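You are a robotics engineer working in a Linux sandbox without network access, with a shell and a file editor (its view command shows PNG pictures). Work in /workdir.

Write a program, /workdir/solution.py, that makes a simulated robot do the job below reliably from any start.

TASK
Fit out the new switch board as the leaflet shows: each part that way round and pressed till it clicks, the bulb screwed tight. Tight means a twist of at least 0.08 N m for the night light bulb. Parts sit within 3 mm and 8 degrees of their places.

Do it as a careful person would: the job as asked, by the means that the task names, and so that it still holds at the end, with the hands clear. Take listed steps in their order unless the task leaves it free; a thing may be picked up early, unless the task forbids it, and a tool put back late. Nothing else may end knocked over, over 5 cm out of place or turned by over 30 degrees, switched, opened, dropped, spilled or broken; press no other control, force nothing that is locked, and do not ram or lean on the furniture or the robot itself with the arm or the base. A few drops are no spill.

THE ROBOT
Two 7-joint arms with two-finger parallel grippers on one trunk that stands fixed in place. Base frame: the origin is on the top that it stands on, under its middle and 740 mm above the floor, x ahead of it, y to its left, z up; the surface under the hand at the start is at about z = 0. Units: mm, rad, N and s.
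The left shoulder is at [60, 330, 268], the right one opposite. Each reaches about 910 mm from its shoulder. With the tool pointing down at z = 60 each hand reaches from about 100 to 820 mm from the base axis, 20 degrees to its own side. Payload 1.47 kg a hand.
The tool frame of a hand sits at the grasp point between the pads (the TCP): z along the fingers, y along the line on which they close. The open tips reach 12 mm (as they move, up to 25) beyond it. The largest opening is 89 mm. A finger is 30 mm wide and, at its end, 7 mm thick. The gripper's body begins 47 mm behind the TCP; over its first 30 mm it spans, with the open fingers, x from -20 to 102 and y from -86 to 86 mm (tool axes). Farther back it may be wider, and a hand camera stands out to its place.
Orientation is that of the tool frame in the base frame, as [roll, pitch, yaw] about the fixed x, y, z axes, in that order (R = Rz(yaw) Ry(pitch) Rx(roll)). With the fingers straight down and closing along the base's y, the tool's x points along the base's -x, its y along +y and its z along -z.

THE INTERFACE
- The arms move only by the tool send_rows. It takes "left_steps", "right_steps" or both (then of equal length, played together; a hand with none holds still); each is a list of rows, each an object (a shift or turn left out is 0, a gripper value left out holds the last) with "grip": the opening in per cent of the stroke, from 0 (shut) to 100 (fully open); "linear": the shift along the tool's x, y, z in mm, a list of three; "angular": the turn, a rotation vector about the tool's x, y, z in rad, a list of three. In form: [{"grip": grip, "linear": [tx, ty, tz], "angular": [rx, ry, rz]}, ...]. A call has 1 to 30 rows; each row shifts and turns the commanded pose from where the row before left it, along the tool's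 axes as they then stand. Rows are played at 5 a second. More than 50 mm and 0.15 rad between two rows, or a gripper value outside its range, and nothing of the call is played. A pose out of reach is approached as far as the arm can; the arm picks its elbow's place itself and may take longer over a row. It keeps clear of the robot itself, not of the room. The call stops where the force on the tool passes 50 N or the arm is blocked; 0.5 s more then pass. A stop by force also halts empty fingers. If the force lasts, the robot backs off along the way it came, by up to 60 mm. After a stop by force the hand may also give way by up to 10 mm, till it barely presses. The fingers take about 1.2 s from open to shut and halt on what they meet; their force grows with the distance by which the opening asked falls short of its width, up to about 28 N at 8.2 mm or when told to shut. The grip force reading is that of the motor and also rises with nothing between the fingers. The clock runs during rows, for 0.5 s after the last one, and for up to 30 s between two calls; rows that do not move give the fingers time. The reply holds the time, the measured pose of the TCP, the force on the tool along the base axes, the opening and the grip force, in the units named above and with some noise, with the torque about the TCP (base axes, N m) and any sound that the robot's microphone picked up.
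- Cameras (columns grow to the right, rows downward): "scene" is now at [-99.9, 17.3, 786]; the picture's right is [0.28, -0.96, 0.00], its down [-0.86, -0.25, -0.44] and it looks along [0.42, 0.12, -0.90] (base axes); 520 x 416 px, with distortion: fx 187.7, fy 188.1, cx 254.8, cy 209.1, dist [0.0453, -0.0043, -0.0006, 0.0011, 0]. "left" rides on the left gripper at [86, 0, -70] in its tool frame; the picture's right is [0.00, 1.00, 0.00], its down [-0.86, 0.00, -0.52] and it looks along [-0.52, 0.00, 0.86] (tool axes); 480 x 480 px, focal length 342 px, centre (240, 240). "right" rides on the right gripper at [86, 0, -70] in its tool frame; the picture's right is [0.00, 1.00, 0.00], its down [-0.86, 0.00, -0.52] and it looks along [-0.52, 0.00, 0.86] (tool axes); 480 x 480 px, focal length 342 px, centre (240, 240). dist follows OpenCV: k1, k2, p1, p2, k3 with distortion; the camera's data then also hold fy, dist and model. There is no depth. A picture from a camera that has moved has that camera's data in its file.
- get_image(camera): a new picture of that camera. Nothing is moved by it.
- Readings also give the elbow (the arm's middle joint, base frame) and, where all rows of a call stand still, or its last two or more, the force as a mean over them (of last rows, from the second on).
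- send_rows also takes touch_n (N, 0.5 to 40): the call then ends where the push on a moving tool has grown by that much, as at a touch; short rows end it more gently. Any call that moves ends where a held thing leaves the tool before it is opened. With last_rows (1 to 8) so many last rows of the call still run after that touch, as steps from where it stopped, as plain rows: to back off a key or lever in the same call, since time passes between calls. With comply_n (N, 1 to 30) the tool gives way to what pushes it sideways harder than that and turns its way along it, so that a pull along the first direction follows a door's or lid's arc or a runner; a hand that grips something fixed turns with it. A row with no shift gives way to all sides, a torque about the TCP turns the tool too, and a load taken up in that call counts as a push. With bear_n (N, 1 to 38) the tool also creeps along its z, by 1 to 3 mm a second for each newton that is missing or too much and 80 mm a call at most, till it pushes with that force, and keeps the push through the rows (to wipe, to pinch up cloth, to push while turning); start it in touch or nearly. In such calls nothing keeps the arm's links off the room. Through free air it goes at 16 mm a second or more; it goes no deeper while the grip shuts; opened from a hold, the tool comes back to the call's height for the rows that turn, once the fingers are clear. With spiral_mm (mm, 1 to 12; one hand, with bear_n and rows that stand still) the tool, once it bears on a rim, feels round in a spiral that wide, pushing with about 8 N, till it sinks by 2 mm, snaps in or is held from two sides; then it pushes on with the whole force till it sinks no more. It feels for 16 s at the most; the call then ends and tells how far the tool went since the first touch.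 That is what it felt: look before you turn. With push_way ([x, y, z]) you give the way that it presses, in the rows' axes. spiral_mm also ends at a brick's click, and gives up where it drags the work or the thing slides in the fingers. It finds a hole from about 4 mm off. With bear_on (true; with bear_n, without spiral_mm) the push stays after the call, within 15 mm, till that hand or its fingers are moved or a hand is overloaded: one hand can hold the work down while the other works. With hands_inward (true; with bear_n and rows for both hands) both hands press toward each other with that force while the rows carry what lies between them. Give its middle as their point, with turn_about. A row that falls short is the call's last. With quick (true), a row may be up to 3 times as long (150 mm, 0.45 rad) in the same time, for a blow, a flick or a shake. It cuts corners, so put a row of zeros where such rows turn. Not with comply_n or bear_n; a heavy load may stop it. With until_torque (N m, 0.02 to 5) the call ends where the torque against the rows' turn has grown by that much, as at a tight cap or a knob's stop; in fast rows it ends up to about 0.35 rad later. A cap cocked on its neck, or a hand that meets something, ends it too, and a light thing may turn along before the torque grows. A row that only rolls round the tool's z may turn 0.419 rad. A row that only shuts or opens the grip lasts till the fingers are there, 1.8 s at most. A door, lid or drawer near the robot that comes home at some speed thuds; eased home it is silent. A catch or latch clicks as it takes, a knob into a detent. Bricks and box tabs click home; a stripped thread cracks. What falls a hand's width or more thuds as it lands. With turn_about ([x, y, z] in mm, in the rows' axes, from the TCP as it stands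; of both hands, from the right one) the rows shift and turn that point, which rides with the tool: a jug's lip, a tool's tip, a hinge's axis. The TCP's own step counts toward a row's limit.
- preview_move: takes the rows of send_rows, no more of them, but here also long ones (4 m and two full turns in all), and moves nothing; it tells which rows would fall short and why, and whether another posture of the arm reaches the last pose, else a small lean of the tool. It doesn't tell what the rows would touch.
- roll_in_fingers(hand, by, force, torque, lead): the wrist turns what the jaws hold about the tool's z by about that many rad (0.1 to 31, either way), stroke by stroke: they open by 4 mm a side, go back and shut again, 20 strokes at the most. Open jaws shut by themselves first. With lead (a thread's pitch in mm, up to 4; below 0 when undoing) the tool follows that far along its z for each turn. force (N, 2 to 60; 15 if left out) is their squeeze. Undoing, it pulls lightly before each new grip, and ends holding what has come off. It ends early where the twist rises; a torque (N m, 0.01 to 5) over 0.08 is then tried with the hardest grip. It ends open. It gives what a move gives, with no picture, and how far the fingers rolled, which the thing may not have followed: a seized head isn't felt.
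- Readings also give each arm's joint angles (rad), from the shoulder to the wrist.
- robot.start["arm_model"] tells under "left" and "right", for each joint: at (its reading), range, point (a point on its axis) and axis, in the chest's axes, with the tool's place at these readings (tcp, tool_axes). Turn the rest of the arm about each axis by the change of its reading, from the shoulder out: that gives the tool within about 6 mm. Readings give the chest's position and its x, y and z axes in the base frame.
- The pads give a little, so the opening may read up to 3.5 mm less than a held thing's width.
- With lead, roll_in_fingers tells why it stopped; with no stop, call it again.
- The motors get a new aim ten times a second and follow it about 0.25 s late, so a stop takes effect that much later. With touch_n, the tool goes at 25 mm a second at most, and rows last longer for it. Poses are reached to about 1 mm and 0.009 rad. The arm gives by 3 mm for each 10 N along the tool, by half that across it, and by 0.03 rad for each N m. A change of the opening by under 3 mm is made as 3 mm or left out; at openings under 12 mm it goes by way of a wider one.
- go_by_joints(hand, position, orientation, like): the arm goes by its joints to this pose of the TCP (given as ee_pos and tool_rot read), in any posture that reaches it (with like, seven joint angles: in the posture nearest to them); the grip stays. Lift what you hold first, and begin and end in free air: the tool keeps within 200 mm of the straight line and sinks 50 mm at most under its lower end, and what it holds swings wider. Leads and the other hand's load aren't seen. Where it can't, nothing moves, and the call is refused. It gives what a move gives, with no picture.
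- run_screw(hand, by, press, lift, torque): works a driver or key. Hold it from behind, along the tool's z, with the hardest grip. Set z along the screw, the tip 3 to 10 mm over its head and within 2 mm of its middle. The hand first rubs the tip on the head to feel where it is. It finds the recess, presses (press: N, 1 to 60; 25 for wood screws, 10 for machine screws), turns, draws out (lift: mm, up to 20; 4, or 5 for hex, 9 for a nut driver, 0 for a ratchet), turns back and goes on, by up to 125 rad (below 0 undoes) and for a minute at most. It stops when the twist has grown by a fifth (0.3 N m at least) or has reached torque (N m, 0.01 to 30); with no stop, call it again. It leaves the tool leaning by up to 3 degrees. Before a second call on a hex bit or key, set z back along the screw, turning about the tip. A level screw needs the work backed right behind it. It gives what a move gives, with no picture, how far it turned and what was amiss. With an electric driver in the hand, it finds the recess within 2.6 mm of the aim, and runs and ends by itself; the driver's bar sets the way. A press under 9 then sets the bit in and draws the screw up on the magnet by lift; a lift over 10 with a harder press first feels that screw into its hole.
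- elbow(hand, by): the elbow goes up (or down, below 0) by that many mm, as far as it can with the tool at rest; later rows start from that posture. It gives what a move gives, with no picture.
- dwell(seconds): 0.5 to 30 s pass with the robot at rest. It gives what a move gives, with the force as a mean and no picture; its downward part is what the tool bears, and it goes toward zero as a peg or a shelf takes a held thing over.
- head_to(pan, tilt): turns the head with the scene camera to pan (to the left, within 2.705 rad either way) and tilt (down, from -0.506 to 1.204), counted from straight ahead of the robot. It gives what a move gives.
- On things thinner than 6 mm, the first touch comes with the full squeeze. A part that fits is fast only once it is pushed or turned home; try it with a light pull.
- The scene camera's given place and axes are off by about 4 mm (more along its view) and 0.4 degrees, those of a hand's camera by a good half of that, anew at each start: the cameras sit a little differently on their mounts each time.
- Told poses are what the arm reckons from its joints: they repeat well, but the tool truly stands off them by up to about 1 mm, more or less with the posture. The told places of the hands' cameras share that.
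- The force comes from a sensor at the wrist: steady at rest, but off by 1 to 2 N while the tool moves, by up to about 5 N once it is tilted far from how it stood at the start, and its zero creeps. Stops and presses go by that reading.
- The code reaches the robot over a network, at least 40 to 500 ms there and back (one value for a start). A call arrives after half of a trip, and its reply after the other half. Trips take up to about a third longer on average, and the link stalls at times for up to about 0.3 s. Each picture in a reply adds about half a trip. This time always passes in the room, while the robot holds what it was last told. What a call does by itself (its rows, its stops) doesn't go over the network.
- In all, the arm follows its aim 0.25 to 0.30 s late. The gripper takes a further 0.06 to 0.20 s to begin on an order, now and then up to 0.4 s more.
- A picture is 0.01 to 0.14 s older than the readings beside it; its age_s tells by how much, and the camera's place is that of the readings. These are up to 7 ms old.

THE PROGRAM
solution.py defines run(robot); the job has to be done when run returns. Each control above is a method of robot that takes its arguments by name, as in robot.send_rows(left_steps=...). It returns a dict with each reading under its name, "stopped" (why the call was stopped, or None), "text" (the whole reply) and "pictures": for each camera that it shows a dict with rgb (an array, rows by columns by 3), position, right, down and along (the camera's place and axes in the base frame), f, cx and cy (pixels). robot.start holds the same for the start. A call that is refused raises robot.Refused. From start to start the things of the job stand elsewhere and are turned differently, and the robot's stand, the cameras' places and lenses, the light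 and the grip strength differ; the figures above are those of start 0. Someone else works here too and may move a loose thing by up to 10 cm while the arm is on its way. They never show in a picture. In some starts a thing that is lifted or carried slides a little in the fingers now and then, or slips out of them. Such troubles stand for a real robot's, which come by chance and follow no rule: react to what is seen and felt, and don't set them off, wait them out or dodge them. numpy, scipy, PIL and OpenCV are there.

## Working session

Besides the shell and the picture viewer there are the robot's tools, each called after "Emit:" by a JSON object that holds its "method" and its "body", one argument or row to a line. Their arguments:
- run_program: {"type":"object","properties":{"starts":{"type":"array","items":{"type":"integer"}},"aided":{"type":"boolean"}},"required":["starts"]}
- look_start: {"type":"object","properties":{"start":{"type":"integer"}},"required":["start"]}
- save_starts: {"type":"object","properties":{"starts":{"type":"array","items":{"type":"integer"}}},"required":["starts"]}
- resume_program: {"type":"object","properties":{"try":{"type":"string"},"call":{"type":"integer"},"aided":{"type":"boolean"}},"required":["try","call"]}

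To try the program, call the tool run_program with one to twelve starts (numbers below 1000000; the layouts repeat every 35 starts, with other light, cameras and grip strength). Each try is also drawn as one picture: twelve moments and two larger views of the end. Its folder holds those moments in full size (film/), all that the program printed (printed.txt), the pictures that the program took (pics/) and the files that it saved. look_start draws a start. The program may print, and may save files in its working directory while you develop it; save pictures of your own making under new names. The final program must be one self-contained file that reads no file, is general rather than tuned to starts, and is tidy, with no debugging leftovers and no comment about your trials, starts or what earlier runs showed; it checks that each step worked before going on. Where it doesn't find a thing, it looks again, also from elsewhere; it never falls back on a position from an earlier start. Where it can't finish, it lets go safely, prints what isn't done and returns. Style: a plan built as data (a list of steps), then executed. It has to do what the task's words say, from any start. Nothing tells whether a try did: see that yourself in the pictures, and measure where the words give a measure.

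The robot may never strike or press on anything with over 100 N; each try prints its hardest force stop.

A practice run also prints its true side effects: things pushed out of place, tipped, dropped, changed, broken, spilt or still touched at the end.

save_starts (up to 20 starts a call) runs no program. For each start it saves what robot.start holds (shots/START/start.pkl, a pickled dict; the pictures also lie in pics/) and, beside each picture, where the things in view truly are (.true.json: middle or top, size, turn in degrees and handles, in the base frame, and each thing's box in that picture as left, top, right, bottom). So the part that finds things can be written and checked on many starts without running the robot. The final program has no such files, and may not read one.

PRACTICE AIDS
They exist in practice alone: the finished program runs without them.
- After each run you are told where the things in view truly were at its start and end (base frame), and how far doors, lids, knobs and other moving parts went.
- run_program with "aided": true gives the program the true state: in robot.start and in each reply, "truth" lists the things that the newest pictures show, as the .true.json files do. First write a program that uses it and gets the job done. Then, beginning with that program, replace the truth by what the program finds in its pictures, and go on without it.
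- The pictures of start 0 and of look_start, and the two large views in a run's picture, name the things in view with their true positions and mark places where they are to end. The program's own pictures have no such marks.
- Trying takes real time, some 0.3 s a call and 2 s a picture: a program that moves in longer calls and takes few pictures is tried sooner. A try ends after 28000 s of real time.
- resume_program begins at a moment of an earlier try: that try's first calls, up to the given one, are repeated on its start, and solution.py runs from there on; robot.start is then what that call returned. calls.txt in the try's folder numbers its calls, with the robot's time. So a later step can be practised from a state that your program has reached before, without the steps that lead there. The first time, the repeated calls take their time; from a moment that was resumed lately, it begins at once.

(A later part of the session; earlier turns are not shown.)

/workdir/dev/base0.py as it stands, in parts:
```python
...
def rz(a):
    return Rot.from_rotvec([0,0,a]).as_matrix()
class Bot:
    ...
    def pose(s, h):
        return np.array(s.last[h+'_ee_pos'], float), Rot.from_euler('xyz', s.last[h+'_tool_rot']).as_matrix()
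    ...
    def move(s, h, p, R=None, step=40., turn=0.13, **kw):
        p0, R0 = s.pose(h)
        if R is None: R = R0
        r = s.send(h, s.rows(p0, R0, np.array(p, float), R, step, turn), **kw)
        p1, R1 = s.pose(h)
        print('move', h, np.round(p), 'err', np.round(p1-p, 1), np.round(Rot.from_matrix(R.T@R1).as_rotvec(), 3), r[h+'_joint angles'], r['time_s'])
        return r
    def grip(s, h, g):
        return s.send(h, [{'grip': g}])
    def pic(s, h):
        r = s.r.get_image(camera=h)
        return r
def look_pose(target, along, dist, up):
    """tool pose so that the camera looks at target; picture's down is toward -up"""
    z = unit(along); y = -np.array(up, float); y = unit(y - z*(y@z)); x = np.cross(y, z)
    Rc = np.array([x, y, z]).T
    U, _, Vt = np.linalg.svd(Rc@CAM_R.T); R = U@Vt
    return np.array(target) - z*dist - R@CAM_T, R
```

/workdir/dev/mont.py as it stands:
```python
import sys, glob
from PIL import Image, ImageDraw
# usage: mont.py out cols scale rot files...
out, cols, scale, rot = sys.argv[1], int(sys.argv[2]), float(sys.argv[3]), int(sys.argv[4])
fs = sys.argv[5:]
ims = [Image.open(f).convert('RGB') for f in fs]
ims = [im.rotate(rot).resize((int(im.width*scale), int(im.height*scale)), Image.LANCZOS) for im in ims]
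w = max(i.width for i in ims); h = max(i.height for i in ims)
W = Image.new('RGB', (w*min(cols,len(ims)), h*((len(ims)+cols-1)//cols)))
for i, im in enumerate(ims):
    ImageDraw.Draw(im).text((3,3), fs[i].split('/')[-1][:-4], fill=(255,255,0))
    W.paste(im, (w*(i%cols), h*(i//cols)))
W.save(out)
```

View /workdir/v/a.png

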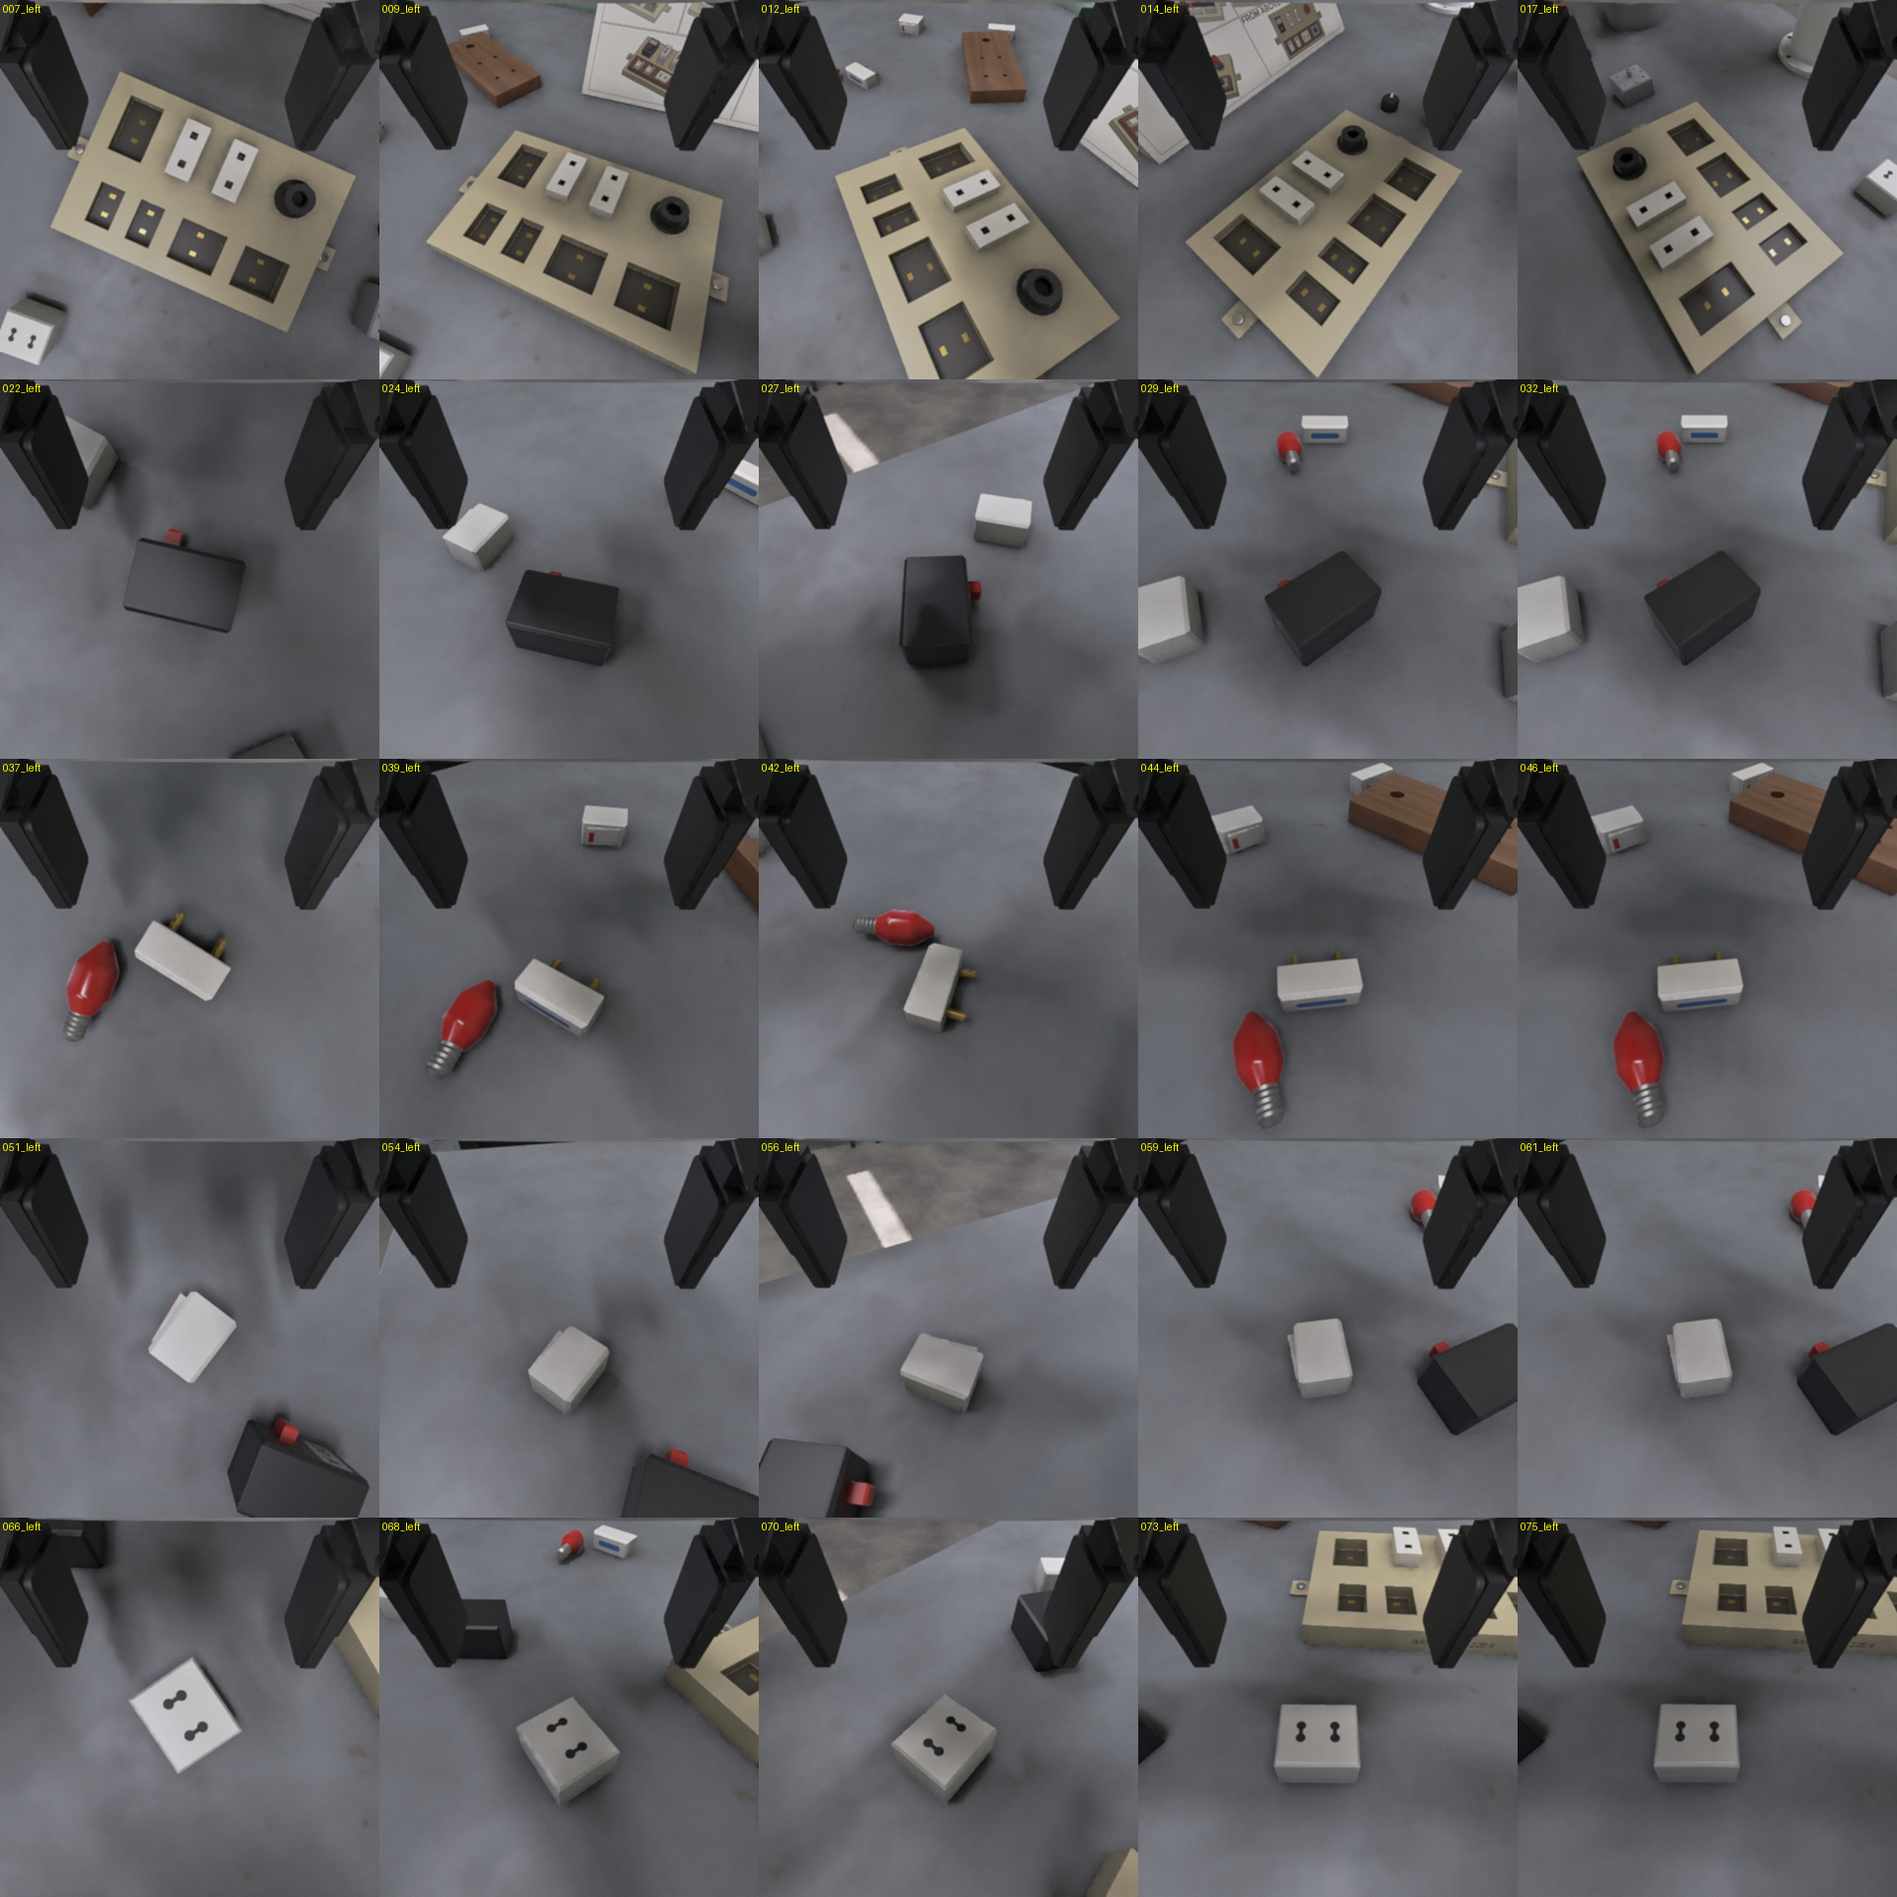

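View /workdir/v/b.png

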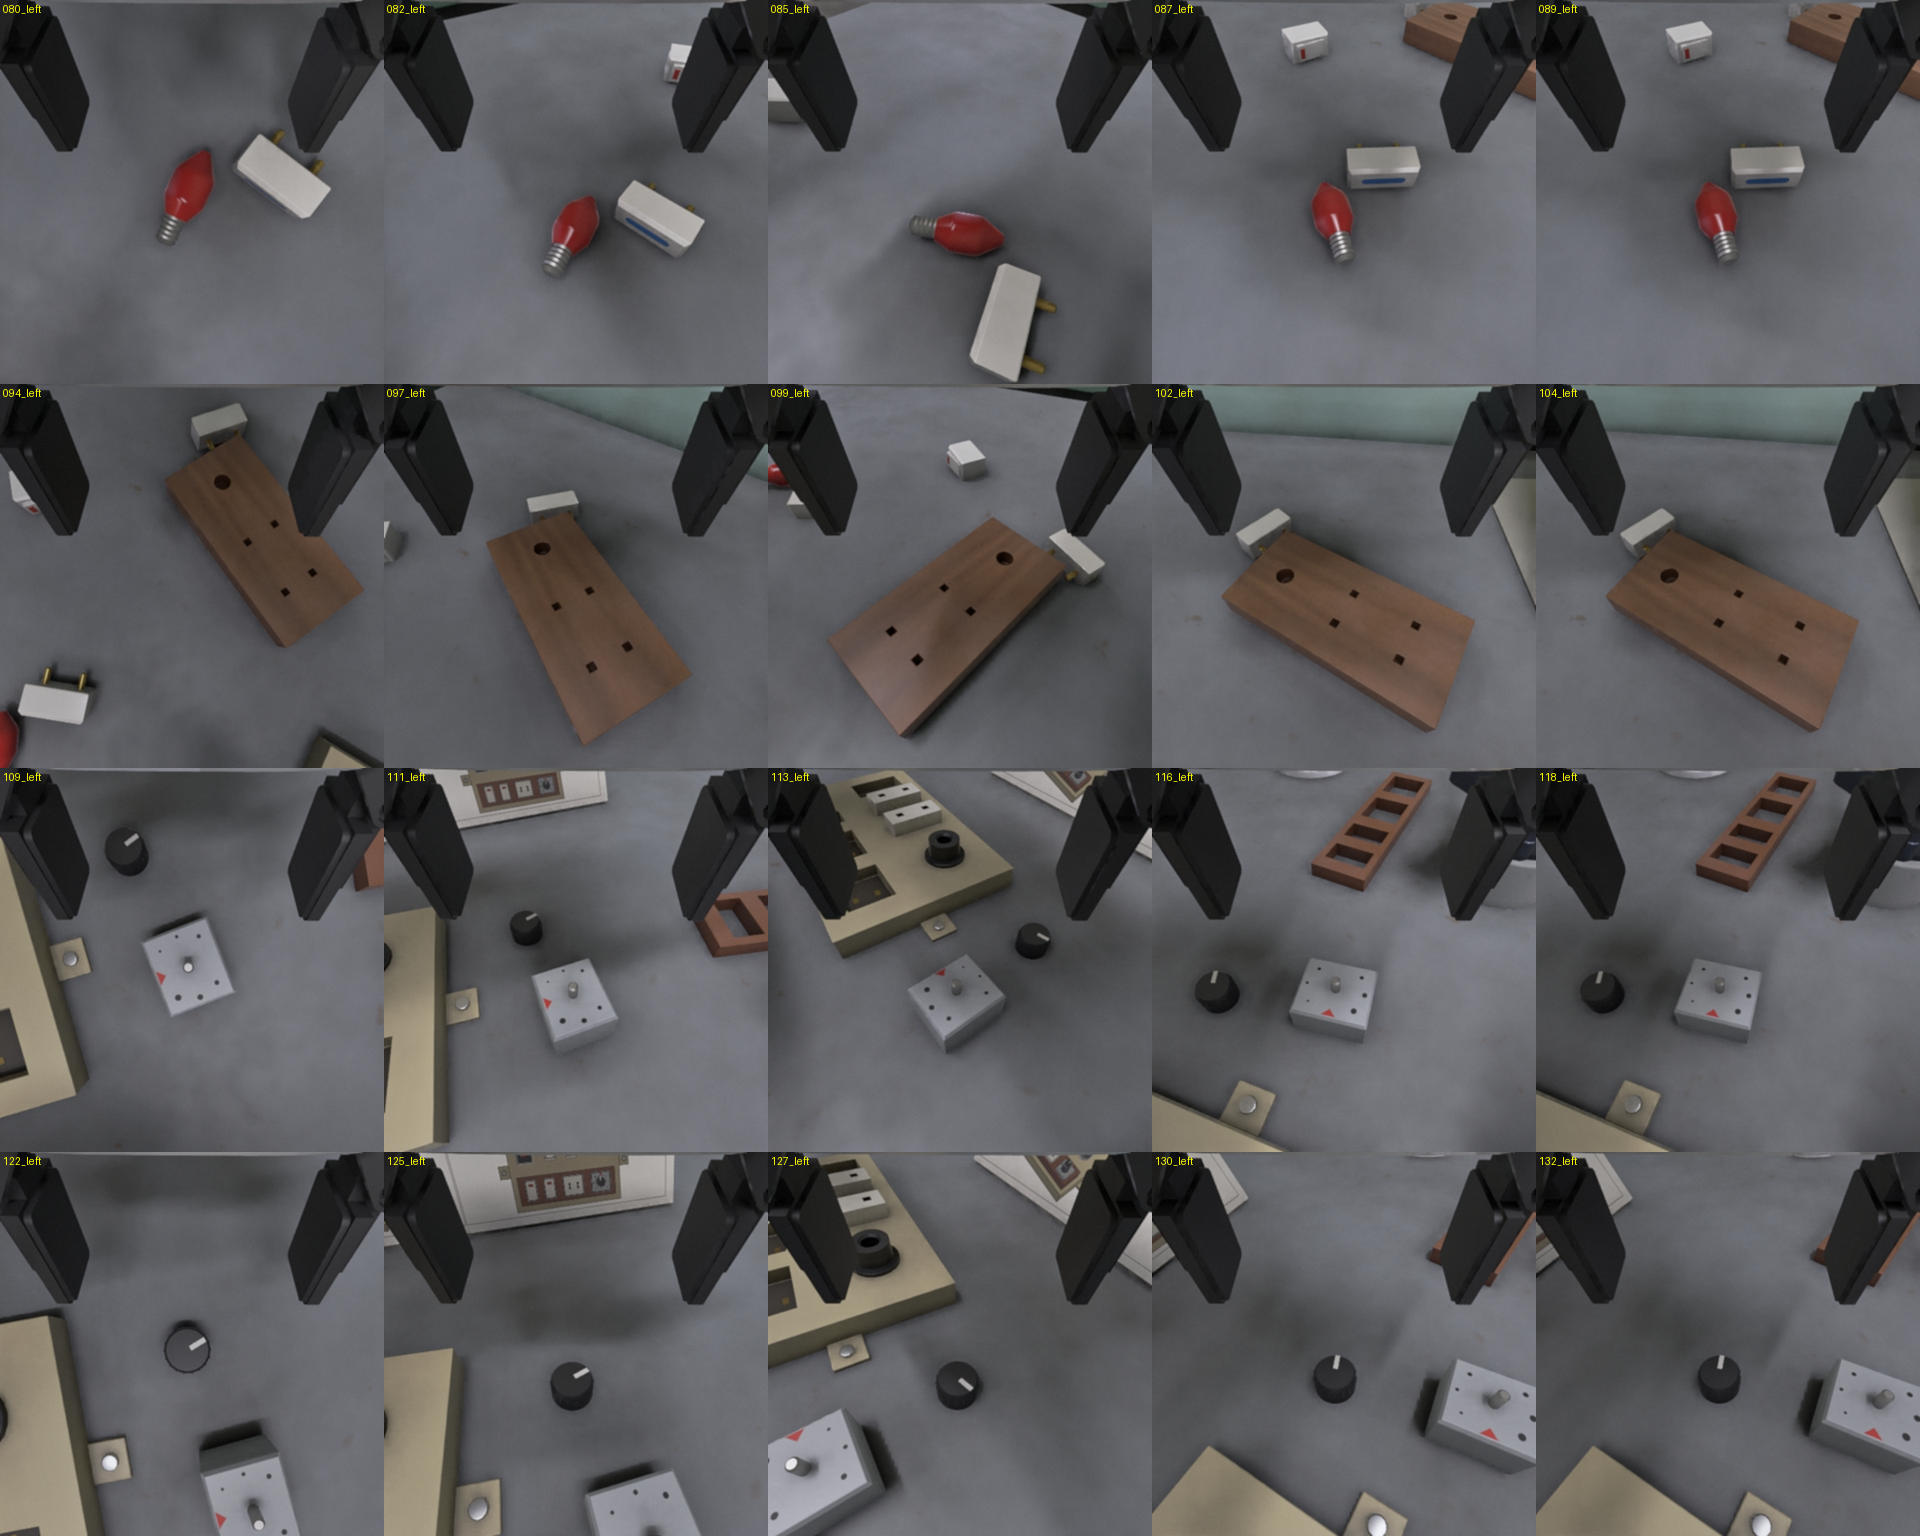

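```bash
cd /workdir; ls . dev runs; python3 --version; pip list 2>/dev/null | head -30; free -g; which gcc g++; cat > dev/util.py <<'EOF'
import json, glob, numpy as np, cv2
def load(path):
    d = json.load(open(path[:-4]+'.json'))
    d['rgb'] = cv2.imread(path)[:, :, ::-1].copy()
    for k in ('position','right','down','along'): d[k] = np.array(d[k], float)
    d['path']=path
    return d
def proj(d, P):
    Q = (np.asarray(P, float)-d['position'])@np.array([d['right'], d['down'], d['along']]).T
    x, y = Q[...,0]/Q[...,2], Q[...,1]/Q[...,2]
    if 'dist' in d:
        k1,k2,p1,p2,k3 = d['dist']; r2 = x*x+y*y; s = 1+k1*r2+k2*r2*r2+k3*r2**3
        x, y = x*s+2*p1*x*y+p2*(r2+2*x*x), y*s+p1*(r2+2*y*y)+2*p2*x*y
        x = np.where((r2>5)|(Q[...,2]<0), 1e3, x)
    return np.stack([d['f']*x+d['cx'], d.get('fy', d['f'])*y+d['cy']], -1)
def rect(d, c, yaw, w, h, s, z, grid=10):
    u = (np.arange(int(w*s))+.5)/s-w/2; v = h/2-(np.arange(int(h*s))+.5)/s
    U, V = np.meshgrid(u, v); ca, sa = np.cos(yaw), np.sin(yaw)
    P = np.stack([c[0]+ca*U-sa*V, c[1]+sa*U+ca*V, np.full_like(U, z)], -1)
    q = (proj(d, P)-0.5).astype(np.float32)
    im = cv2.remap(d['rgb'], q[...,0], q[...,1], cv2.INTER_CUBIC)
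    if grid:
        o = im.copy()
        for x in range(-int(w/2/grid)*grid, int(w/2)+1, grid):
            cv2.line(o, (int((x+w/2)*s), 0), (int((x+w/2)*s), im.shape[0]), (0,255,255) if x%(5*grid) else (255,0,0), 1)
        for y in range(-int(h/2/grid)*grid, int(h/2)+1, grid):
            cv2.line(o, (0, int((h/2-y)*s)), (im.shape[1], int((h/2-y)*s)), (0,255,255) if y%(5*grid) else (255,0,0), 1)
        im = cv2.addWeighted(o, .3, im, .7, 0)
    return im
def save(p, im): cv2.imwrite(p, np.ascontiguousarray(im[:, :, ::-1]))
def tile(ims, cols):
    h = max(i.shape[0] for i in ims); w = max(i.shape[1] for i in ims)
    W = np.zeros((h*((len(ims)+cols-1)//cols), w*min(cols, len(ims)), 3), np.uint8)
    for k, i in enumerate(ims): W[h*(k//cols):h*(k//cols)+i.shape[0], w*(k%cols):w*(k%cols)+i.shape[1]] = i
    return W
EOF
cd dev; python3 -c "
from util import *
d=load('../runs/005_start0/pics/007_left.png')
save('../v/a.png',rect(d,(385,200),np.radians(-135),320,200,5,24))
"
```

```text
.:
dev
pics
runs
shots
solution.py
start0
truth.txt
v

dev:
base0.py
mont.py

runs:
002_start1
004_start0
005_start0
Python 3.13.15
               total        used        free      shared  buff/cache   available
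Mem:               3           0           3           0           0           3
Swap:              0           0           0which: no gcc in (/usr/local/sbin:/usr/local/bin:/usr/sbin:/usr/bin:/sbin:/bin)
which: no g++ in (/usr/local/sbin:/usr/local/bin:/usr/sbin:/usr/bin:/sbin:/bin)
```

View /workdir/v/a.png

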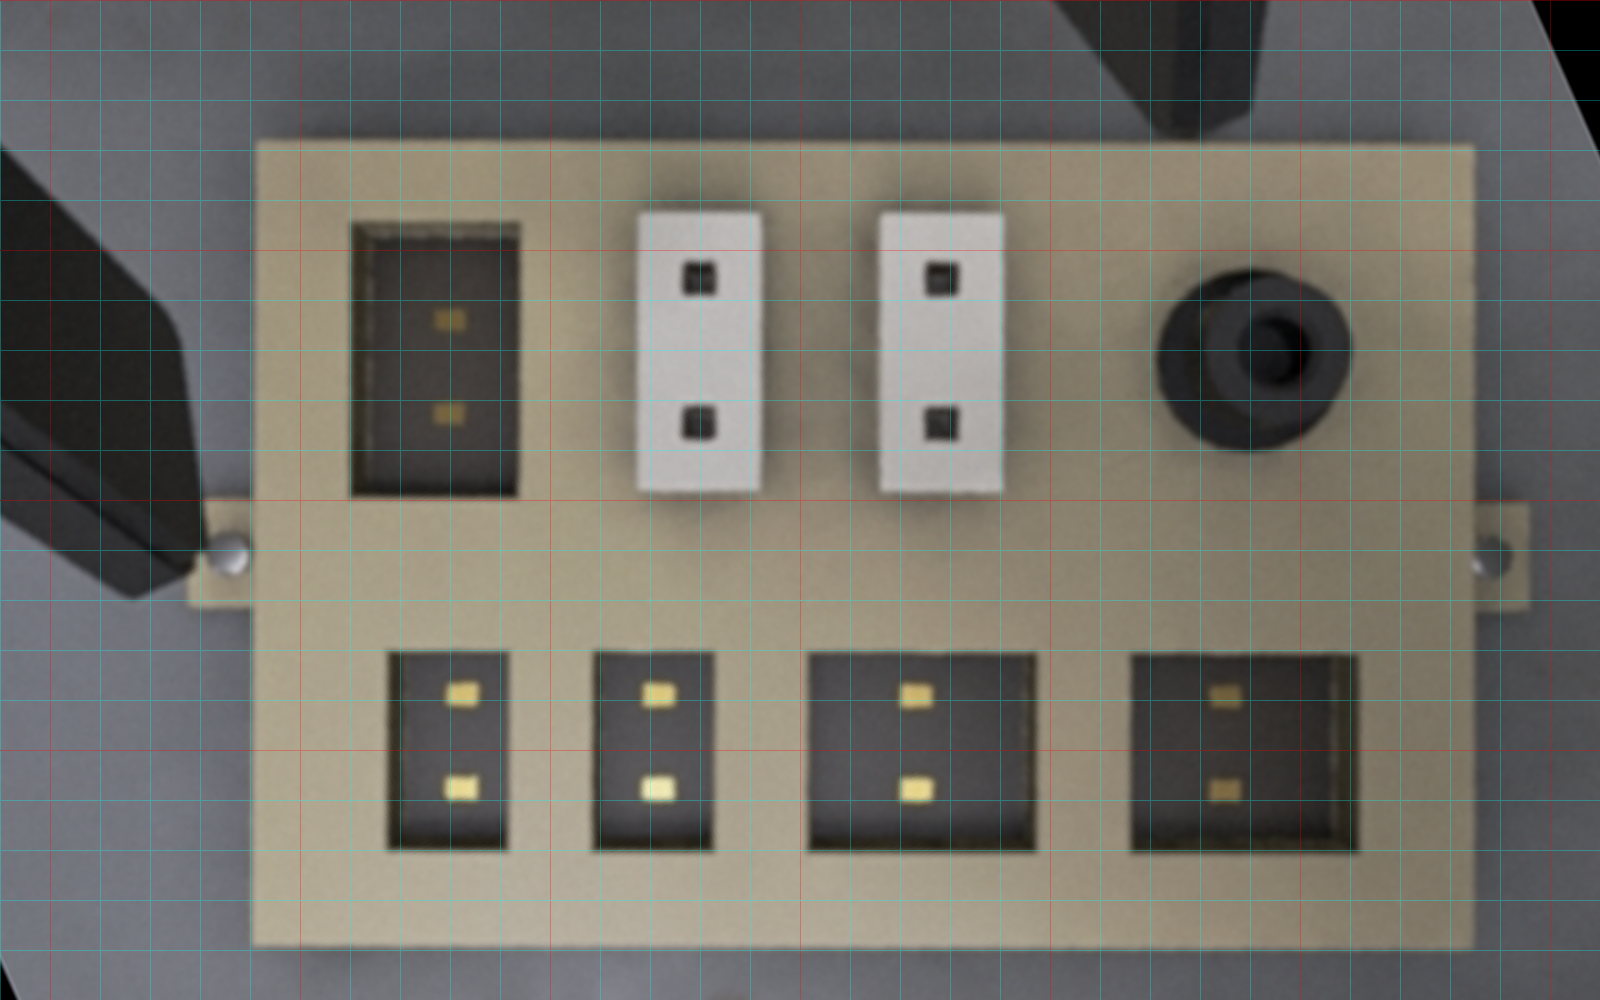

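```bash
cd /workdir/dev; python3 -c "
from util import *
ims=[]
for s in (0,1,5,7,8,9,10,17,19,30,33,22):
    d=load(f'../shots/{s}/pics/000_scene.png')
    im=rect(d,(330,0),np.radians(-90),1800,1600,0.28,0,grid=100)
    cv2.putText(im,str(s),(5,20),0,0.7,(255,255,0),2)
    ims.append(im)
save('../v/a.png',tile(ims,4))
d=load('../shots/24/pics/000_scene.png')
save('../v/b.png',cv2.resize(d['rgb'][60:300,120:400],None,fx=4,fy=4,interpolation=cv2.INTER_CUBIC))
"
```

```text
(no output)
```

View /workdir/v/a.png

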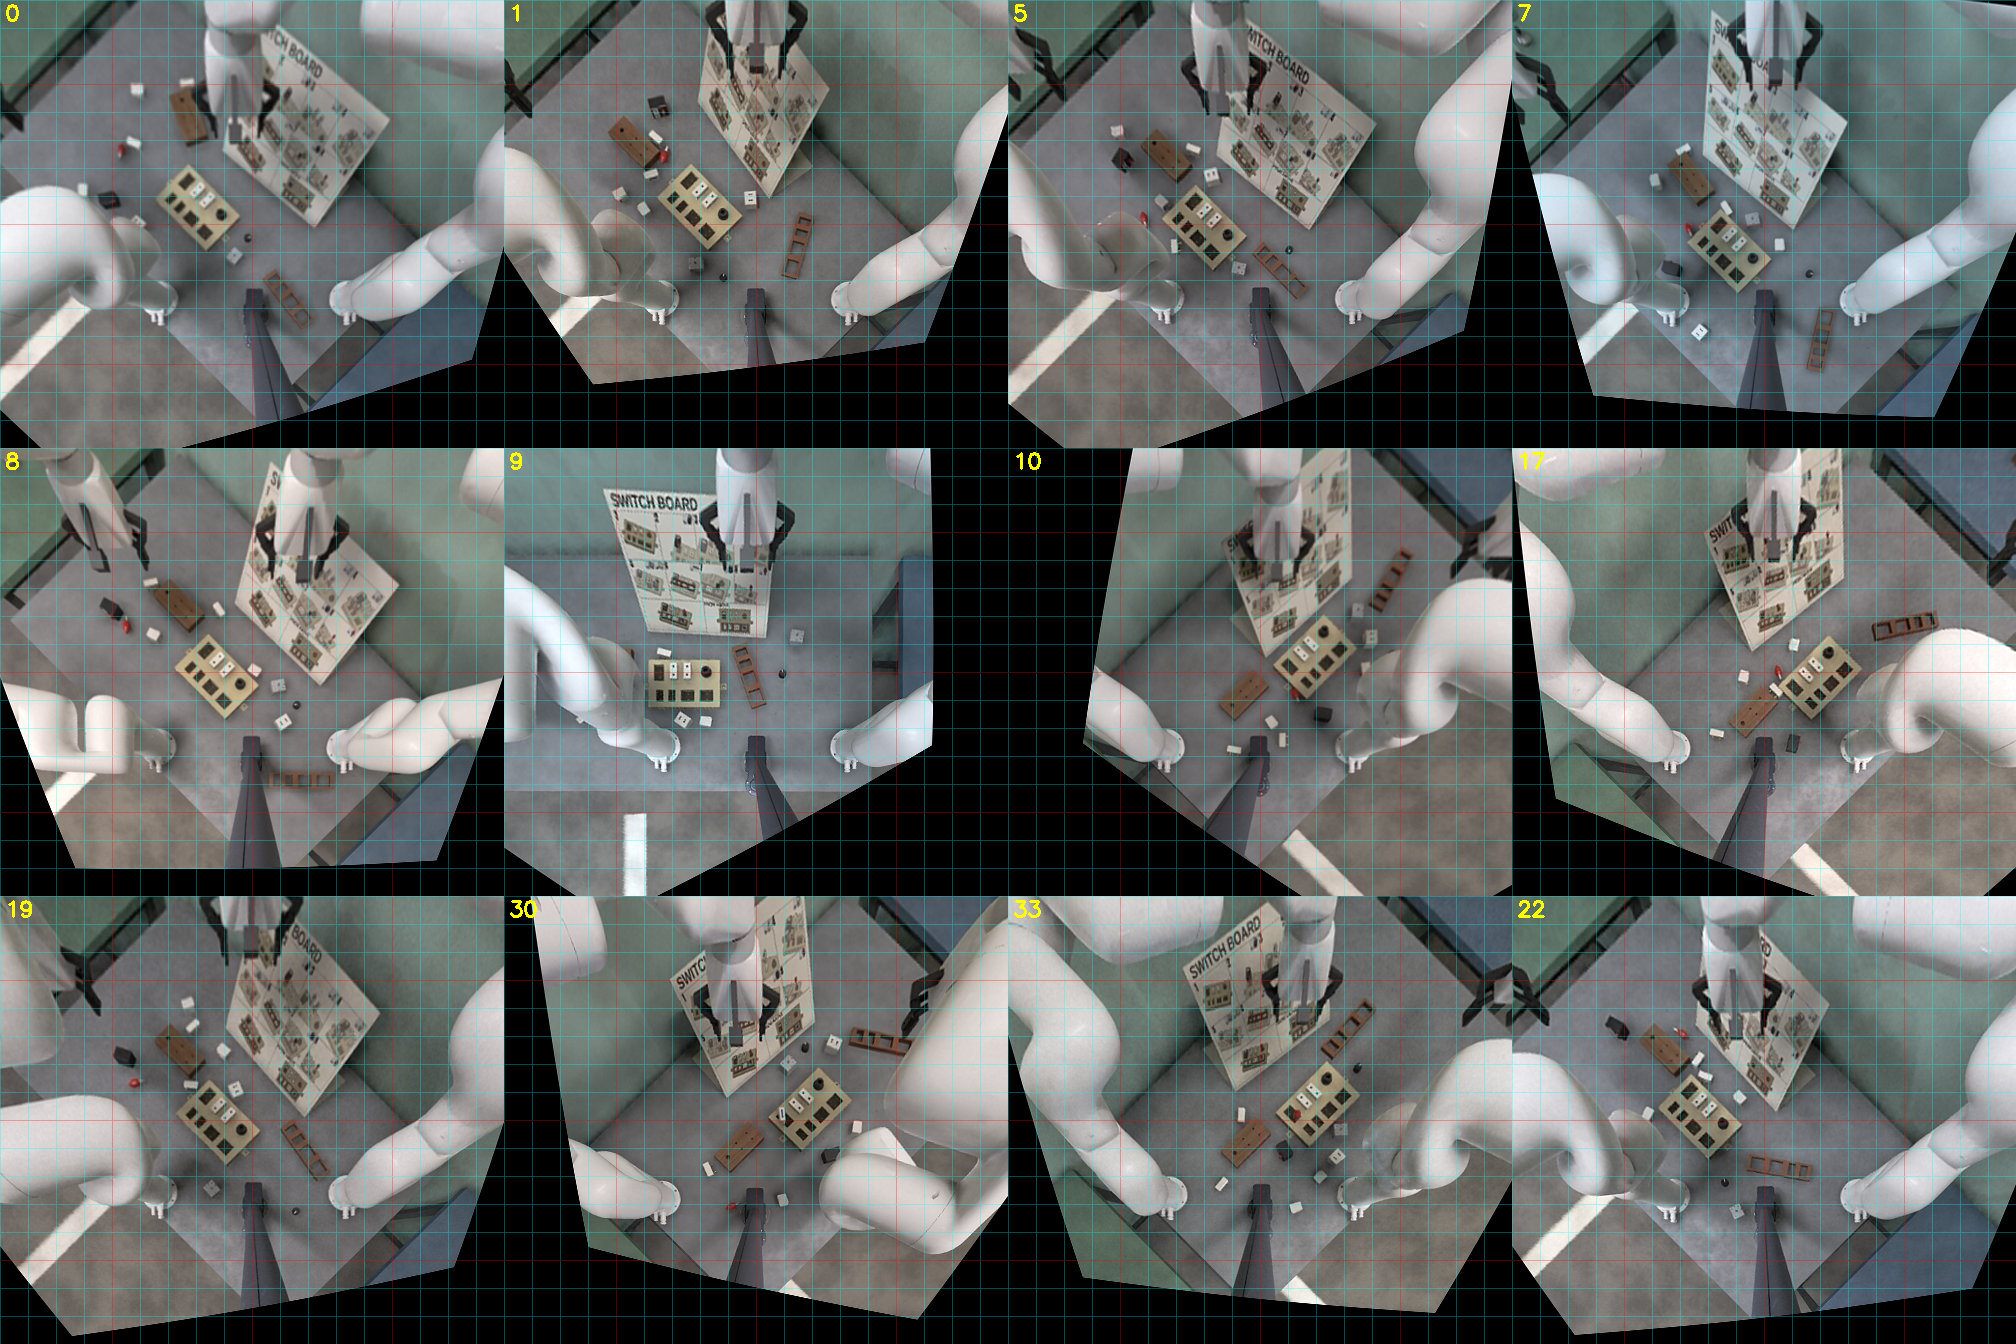

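View /workdir/v/b.png

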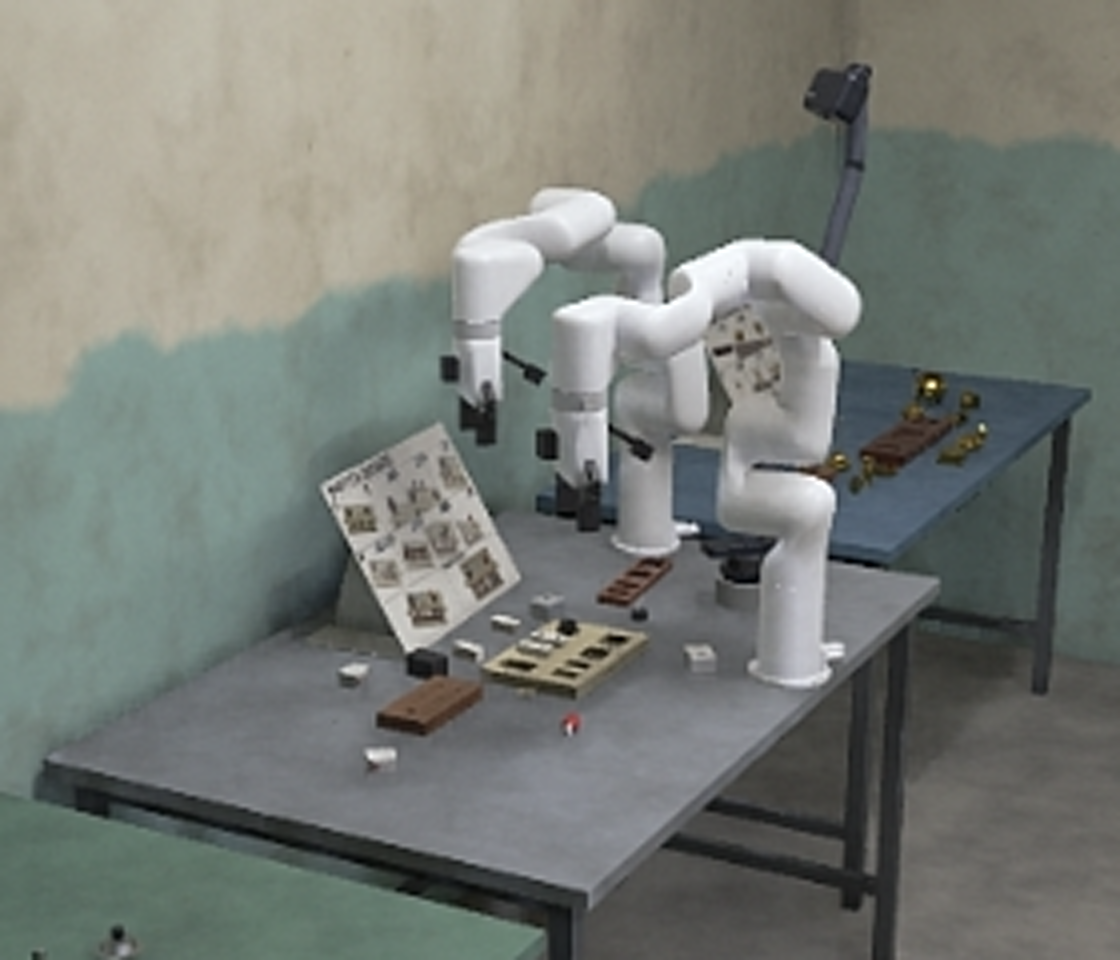

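```bash
cd /workdir/dev; cat > t1.py <<'EOF'
import pickle, numpy as np
from scipy.spatial.transform import Rotation as Rot
np.set_printoptions(precision=3, suppress=True, linewidth=160)
for s in (0,10):
  d=pickle.load(open(f'../shots/{s}/start.pkl','rb'))
  for h in ('left','right'):
    m=d['arm_model'][h]
    R=np.eye(3); t=np.zeros(3)
    print(s,h)
    for i in range(7):
        p=np.array(m['point'][i]); a=np.array(m['axis'][i]); a/=np.linalg.norm(a)
        if s==0: print(i,R@p+t,R@a)
        Ri=Rot.from_rotvec(-a*m['at'][i]).as_matrix()
        t=t+R@(p-Ri@p); R=R@Ri
    print(R@np.array(m['tcp'])+t, (R@np.array(m['tool_axes']).T).ravel())
EOF
python3 t1.py; cd ..; cat dev/base0.py > solution.py; cat >> solution.py <<'EOF'
def down(yaw):
    return rz(yaw)@np.diag([-1.,1,-1])
def run(robot):
    b = Bot(robot)
    def go(h,p,R,like=None):
        t=time.time()
        kw = {} if like is None else {'like':like}
        try:
            b.last = robot.go_by_joints(hand=h, position=list(map(float,p)), orientation=list(map(float,Rot.from_matrix(R).as_euler('xyz'))), **kw)
            print('go',h,np.round(p),b.last[h+'_ee_pos'],b.last[h+'_joint angles'],b.last['time_s'],b.last['stopped'],round(time.time()-t,2))
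            return True
        except robot.Refused as e:
            print('refused',h,np.round(p),e)
    p, R = b.pose('right')
    b.move('right', p+[0,0,80])
    b.move('right', [300,-100,330], down(math.pi/2))
    # the right hand seen from the left hand
    for yaw in (math.pi/2, 0, -math.pi/2+math.pi*0):
        go('right',[300,-100,330], down(yaw), [0.7,0,0,2,0,1.3,0])
        print(b.last['text'][:150].replace('\n','|'))
        print('RIGHT', b.last['right_ee_pos'], b.last['right_tool_rot'], b.last['right_joint angles'])
        for z,dist in ((420,400),(350,230)):
            p,R = look_pose([300,-100,z],[0,-1,0],dist,[0,0,-1])
            go('left',p,R,[-1,0,1,2,0,1,1]); b.pic('left')
        b.pic('scene')
    for g in (50,25,0):
        b.grip('right',g); print(b.last['right_width'],b.last['right_grasp_force']); b.pic('left')
    b.grip('right',100)
    go('right',[300,-250,420], down(0), [0.7,0,0,2,0,1.3,0])
    for tgt,al,dist in (([-50,0,150],[-1,-0.1,-0.3],400),([-50,0,150],[-0.6,-0.6,-0.9],350),([-100,0,450],[-1,-0.5,0],450)):
        p,R = look_pose(tgt,al,dist,[0,0,-1])
        if go('left',p,R,[0,0,0,2,0,1,0]): b.pic('left')
    go('left',[100,650,400],down(math.pi/2),[-1.5,0,0,2,0,1.5,2])
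    b.pic('scene')
    for tgt,al,dist in (([-100,0,200],[0.25,-1,-0.3],480),([-100,0,500],[0,-1,0],600)):
        p,R = look_pose(tgt,al,dist,[0,0,-1])
        if go('left',p,R,[-2.3,0,0,2,0,1,0]): b.pic('left'); b.pic('scene')
    for g in (63,54,45,27,0):
        b.grip('left',g); print(b.last['left_width'],b.last['left_grasp_force']); b.pic('left')
    try: print(robot.head_to(pan=0,tilt=1)['text'])
    except robot.Refused as e: print(e)
    print(robot.preview_move(left_steps=[{'linear':[0,0,100]},{'linear':[0,0,600]}])['text'])
    print(robot.preview_move(left_steps=[{'linear':[0,0,-10]}]))
EOF
```

```text
0 left
0 [ 60. 330.   0.] [ 0.  0. -1.]
1 [ 60. 330.   0.] [-0.  1.  0.]
2 [ 60.078 330.013 293.024] [ 0. -0. -1.]
3 [112.507 330.056 293.005] [-0.  1. -0.]
4 [ 34.992 330.071 635.5  ] [ 0. -0. -1.]
5 [ 34.992 330.071 635.5  ] [ 0.  1. -0.]
6 [-41.006 330.047 732.452] [ 0. -0. -1.]
[-40.993 330.069 882.252] [-1. -0. -0.  0. -1.  0. -0.  0.  1.]
0 right
0 [  60. -330.    0.] [0. 0. 1.]
1 [  60. -330.    0.] [0. 1. 0.]
2 [  59.996 -330.047  293.024] [0. 0. 1.]
3 [ 112.551 -330.008  293.032] [0. 1. 0.]
4 [  35.085 -330.014  635.502] [-0.  0.  1.]
5 [  35.085 -330.014  635.502] [0. 1. 0.]
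6 [ -40.877 -329.973  732.517] [-0. -0.  1.]
[ -40.905 -330.03   882.317] [-1. -0. -0.  0. -1. -0. -0. -0.  1.]
10 left
[-41.071 329.96  882.405] [-1.  0.  0. -0. -1. -0.  0. -0.  1.]
10 right
[ -40.968 -329.866  882.29 ] [-1. -0. -0.  0. -1. -0. -0. -0.  1.]
```

Emit:
{"method": "run_program", "body": {
  "starts": [24],
  "aided": true
}}

```text
start 24: the program ran to its end; ended at 74 s after 55 calls; force stops 0; side effects: none; picture: runs/006_start24/film.png
truly, at the start (base frame, mm): small circuit breaker middle [587.0, 176.0, 17.0], turned -134.0 degrees; fuse carrier middle [515.0, 126.0, 10.0], turned -147.0 degrees; fuse carrier middle [425.0, 28.0, 10.0], turned -144.0 degrees; switch module middle [704.0, 181.0, 12.0], turned 129.0 degrees; switch module middle [738.0, 503.0, 12.0], turned 81.0 degrees; socket module middle [183.0, 269.0, 15.0], turned 83.0 degrees; fan speed module middle [338.0, -22.0, 21.0], turned 30.0 degrees; face frame middle [146.0, -131.0, 8.0], turned -130.0 degrees; night light bulb middle [450.0, 454.0, 12.0], turned 166.0 degrees; switch board leaflet middle [539.0, -107.0, 133.0], turned -131.0 degrees; parts block middle [622.0, 325.0, 12.0], turned -135.0 degrees
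truly, at the end (base frame, mm): small circuit breaker middle [587.0, 176.0, 17.0], turned -134.0 degrees; fuse carrier middle [515.0, 126.0, 10.0], turned -147.0 degrees; fuse carrier middle [425.0, 28.0, 10.0], turned -144.0 degrees; switch module middle [704.0, 181.0, 12.0], turned 129.0 degrees; switch module middle [738.0, 503.0, 12.0], turned 81.0 degrees; socket module middle [183.0, 269.0, 15.0], turned 83.0 degrees; fan speed module middle [338.0, -22.0, 21.0], turned 30.0 degrees; face frame middle [146.0, -131.0, 8.0], turned -130.0 degrees; fan speed knob middle [197.0, 31.0, 9.0], turned -177.0 degrees; switch board leaflet middle [539.0, -107.0, 133.0], turned -131.0 degrees
2.1 0.0
0.0 22.9
go right [ 300 -250  420] [299.9, -250.1, 419.5] [1.478, -0.934, -0.522, 2.033, -0.44, 1.937, -2.164] 44.5 None 1.86
go left [221.  27. 271.] [221.5, 26.9, 270.2] [0.372, -0.096, 0.323, 2.093, 0.534, 1.696, 0.698] 46.5 None 1.5
go left [ 50. 100. 355.] [49.4, 99.6, 353.8] [0.038, -1.337, 0.461, 2.346, 0.744, 2.119, 1.306] 49.1 None 1.85
go left [209. 155. 488.] [209.3, 154.5, 487.1] [0.937, -0.443, -0.585, 1.908, 0.674, 2.194, 1.182] 51.5 None 1.62
go left [100 650 400] [99.5, 650.2, 399.3] [-2.087, -0.559, 0.428, 2.0, 0.22, 1.658, 3.014] 56.2 None 3.03
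go left [-185.  340.  341.] [-184.9, 339.3, 340.9] [-2.325, -0.468, -0.183, 2.231, -0.552, 1.965, -0.707] 61.5 None 3.35
go left [-100.  496.  538.] [-99.8, 495.6, 538.1] [-2.03, -0.019, 0.159, 1.368, -0.656, 2.712, -0.777] 64.1 None 1.38
55.9 0.1
48.0 0.0
40.0 0.1
24.0 0.0
0.0 22.2
no such method
left hand would fall short: row 2 (row 2: the arm would meet the robot's body; short by 111.0 mm and 0.0 rad; no clear posture reaches the last pose from here; it does with the tool turned by [0.192, -0.087, 0.157] rad about the base axes)
{'stopped': None, 'text': 'every row is in reach', 'every row is in reach': '', 'truth': [{'name': 'small circuit breaker', 'centre': [587.0, 176.0, 17.0], 'size': [34.0, 56.0, 47.0], 'yaw': -134.0, 'tilt': 90, 'foot_top_z': [0.0, 34.0]}, {'name': 'fuse carrier', 'centre': [515.0, 126.0, 10.0], 'size': [20.0, 48.0, 34.0], 'yaw': -147.0, 'tilt': 90, 'foot_top_z': [0.0, 20.0]}, {'name': 'fuse carrier', 'centre': [425.0, 28.0, 10.0], 'size': [20.0, 48.0, 34.0], 'yaw': -144.0, 'tilt': 90, 'foot_top_z': [0.0, 20.0]}, {'name': 'switch module', 'centre': [704.0, 181.0, 12.0], 'size': [24.0, 40.0, 34.0], 'yaw': 129.0, 'tilt': 90, 'foot_top_z': [0.0, 24.0]}, {'name': 'switch module', 'centre': [738.0, 503.0, 12.0], 'size': [24.0, 40.0, 34.0], 'yaw': 81.0, 'tilt': 90, 'foot_top_z': [0.0, 24.0]}, {'name': 'socket module', 'centre': [183.0, 269.0, 15.0], 'size': [46.0, 40.0, 30.0], 'yaw': 83.0, 'tilt': 0, 'foot_top_z': [0.0, 30.0]}, {'name': 'fan speed module', 'centre': [338.0, -22.0, 21.0], 'size': [46.0, 40.0, 41.0], 'yaw': 30.0, 'tilt': 0, 'foot_top_z': [0.0, 41.0]}, {'name': 'face frame', 'centre': [146.0, -131.0, 8.0], 'size': [226.0, 56.0, 15.0], 'yaw': -130.0, 'tilt': 0, 'foot_top_z': [0.0, 15.0]}, {'name': 'switch board leaflet', 'centre': [539.0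, -107.0, 133.0], 'size': [420.0, 193.0, 265.0], 'yaw': -131.0, 'tilt': 0, 'foot_top_z': [0.0, 265.0]}], 'pictures': {}}
```

```bash
cd /workdir; grep -v time_s runs/006_start24/printed.txt | head -20 | cut -c1-220; F=($(ls runs/006_start24/pics/*.png | tail -n +4)); echo ${#F[@]}; python3 dev/mont.py v/a.png 5 0.8 180 $(ls runs/006_start24/pics/*left.png | tail -n +2)
```

```text
move right [462.   9. 414.] err [ 0.3 -0.2  0.1] [-0.001  0.    -0.001] [0.525, 0.243, 0.222, 1.206, -0.052, 1.696, -2.409] 1.2
move right [ 300 -100  330] err [-0.6  0.1  0.1] [ 0.004  0.004 -0.001] [-0.38, 1.536, 2.457, 2.068, -1.007, 2.302, -2.789] 6.5
go right [ 300 -100  330] [300.2, -100.3, 330.0] [-0.766, -1.115, 0.833, 2.135, 0.761, 1.854, 1.515] 12.2 None 4.11
RIGHT [300.2, -100.3, 330.0] [3.138, -0.002, -1.574] [-0.766, -1.115, 0.833, 2.135, 0.761, 1.854, 1.515]
go left [300. 196. 458.] [299.8, 195.4, 457.8] [-0.398, -0.756, 0.002, 2.318, 0.998, 1.913, 1.37] 14.6 None 1.76
go left [300.  26. 388.] [300.4, 26.0, 387.6] [0.175, -0.775, 0.208, 2.548, 1.216, 1.215, 1.536] 16.6 None 1.26
go right [ 300 -100  330] [300.2, -100.0, 329.6] [1.052, -0.513, -0.22, 2.215, -0.106, 1.429, -2.271] 22.4 None 3.77
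RIGHT [300.2, -100.0, 329.6] [-3.142, -0.002, -3.14] [1.052, -0.513, -0.22, 2.215, -0.106, 1.429, -2.271]
go left [300. 196. 458.] [300.2, 196.3, 457.3] [-0.414, -0.756, 0.007, 2.318, 1.0, 1.92, 1.356] 24.1 None 1.44
go left [300.  26. 388.] [300.4, 25.4, 387.7] [0.175, -0.775, 0.209, 2.545, 1.215, 1.216, 1.536] 26.2 None 1.34
go right [ 300 -100  330] [300.6, -100.1, 329.8] [1.134, -0.524, -0.281, 2.213, -0.14, 1.435, -0.663] 29.6 None 2.0
RIGHT [300.6, -100.1, 329.8] [-3.14, 0.0, 1.571] [1.134, -0.524, -0.281, 2.213, -0.14, 1.435, -0.663]
go left [300. 196. 458.] [300.1, 195.9, 457.2] [-0.419, -0.756, 0.012, 2.316, 1.002, 1.922, 1.361] 31.3 None 1.26
go left [300.  26. 388.] [299.9, 25.0, 388.1] [0.175, -0.775, 0.209, 2.545, 1.213, 1.216, 1.539] 33.4 None 1.34
44.9 0.1
22.1 0.0
0.0 22.9
go right [ 300 -250  420] [299.9, -250.1, 419.5] [1.478, -0.934, -0.522, 2.033, -0.44, 1.937, -2.164] 44.5 None 1.86
go left [221.  27. 271.] [221.5, 26.9, 270.2] [0.372, -0.096, 0.323, 2.093, 0.534, 1.696, 0.698] 46.5 None 1.5
go left [ 50. 100. 355.] [49.4, 99.6, 353.8] [0.038, -1.337, 0.461, 2.346, 0.744, 2.119, 1.306] 49.1 None 1.85
25
```

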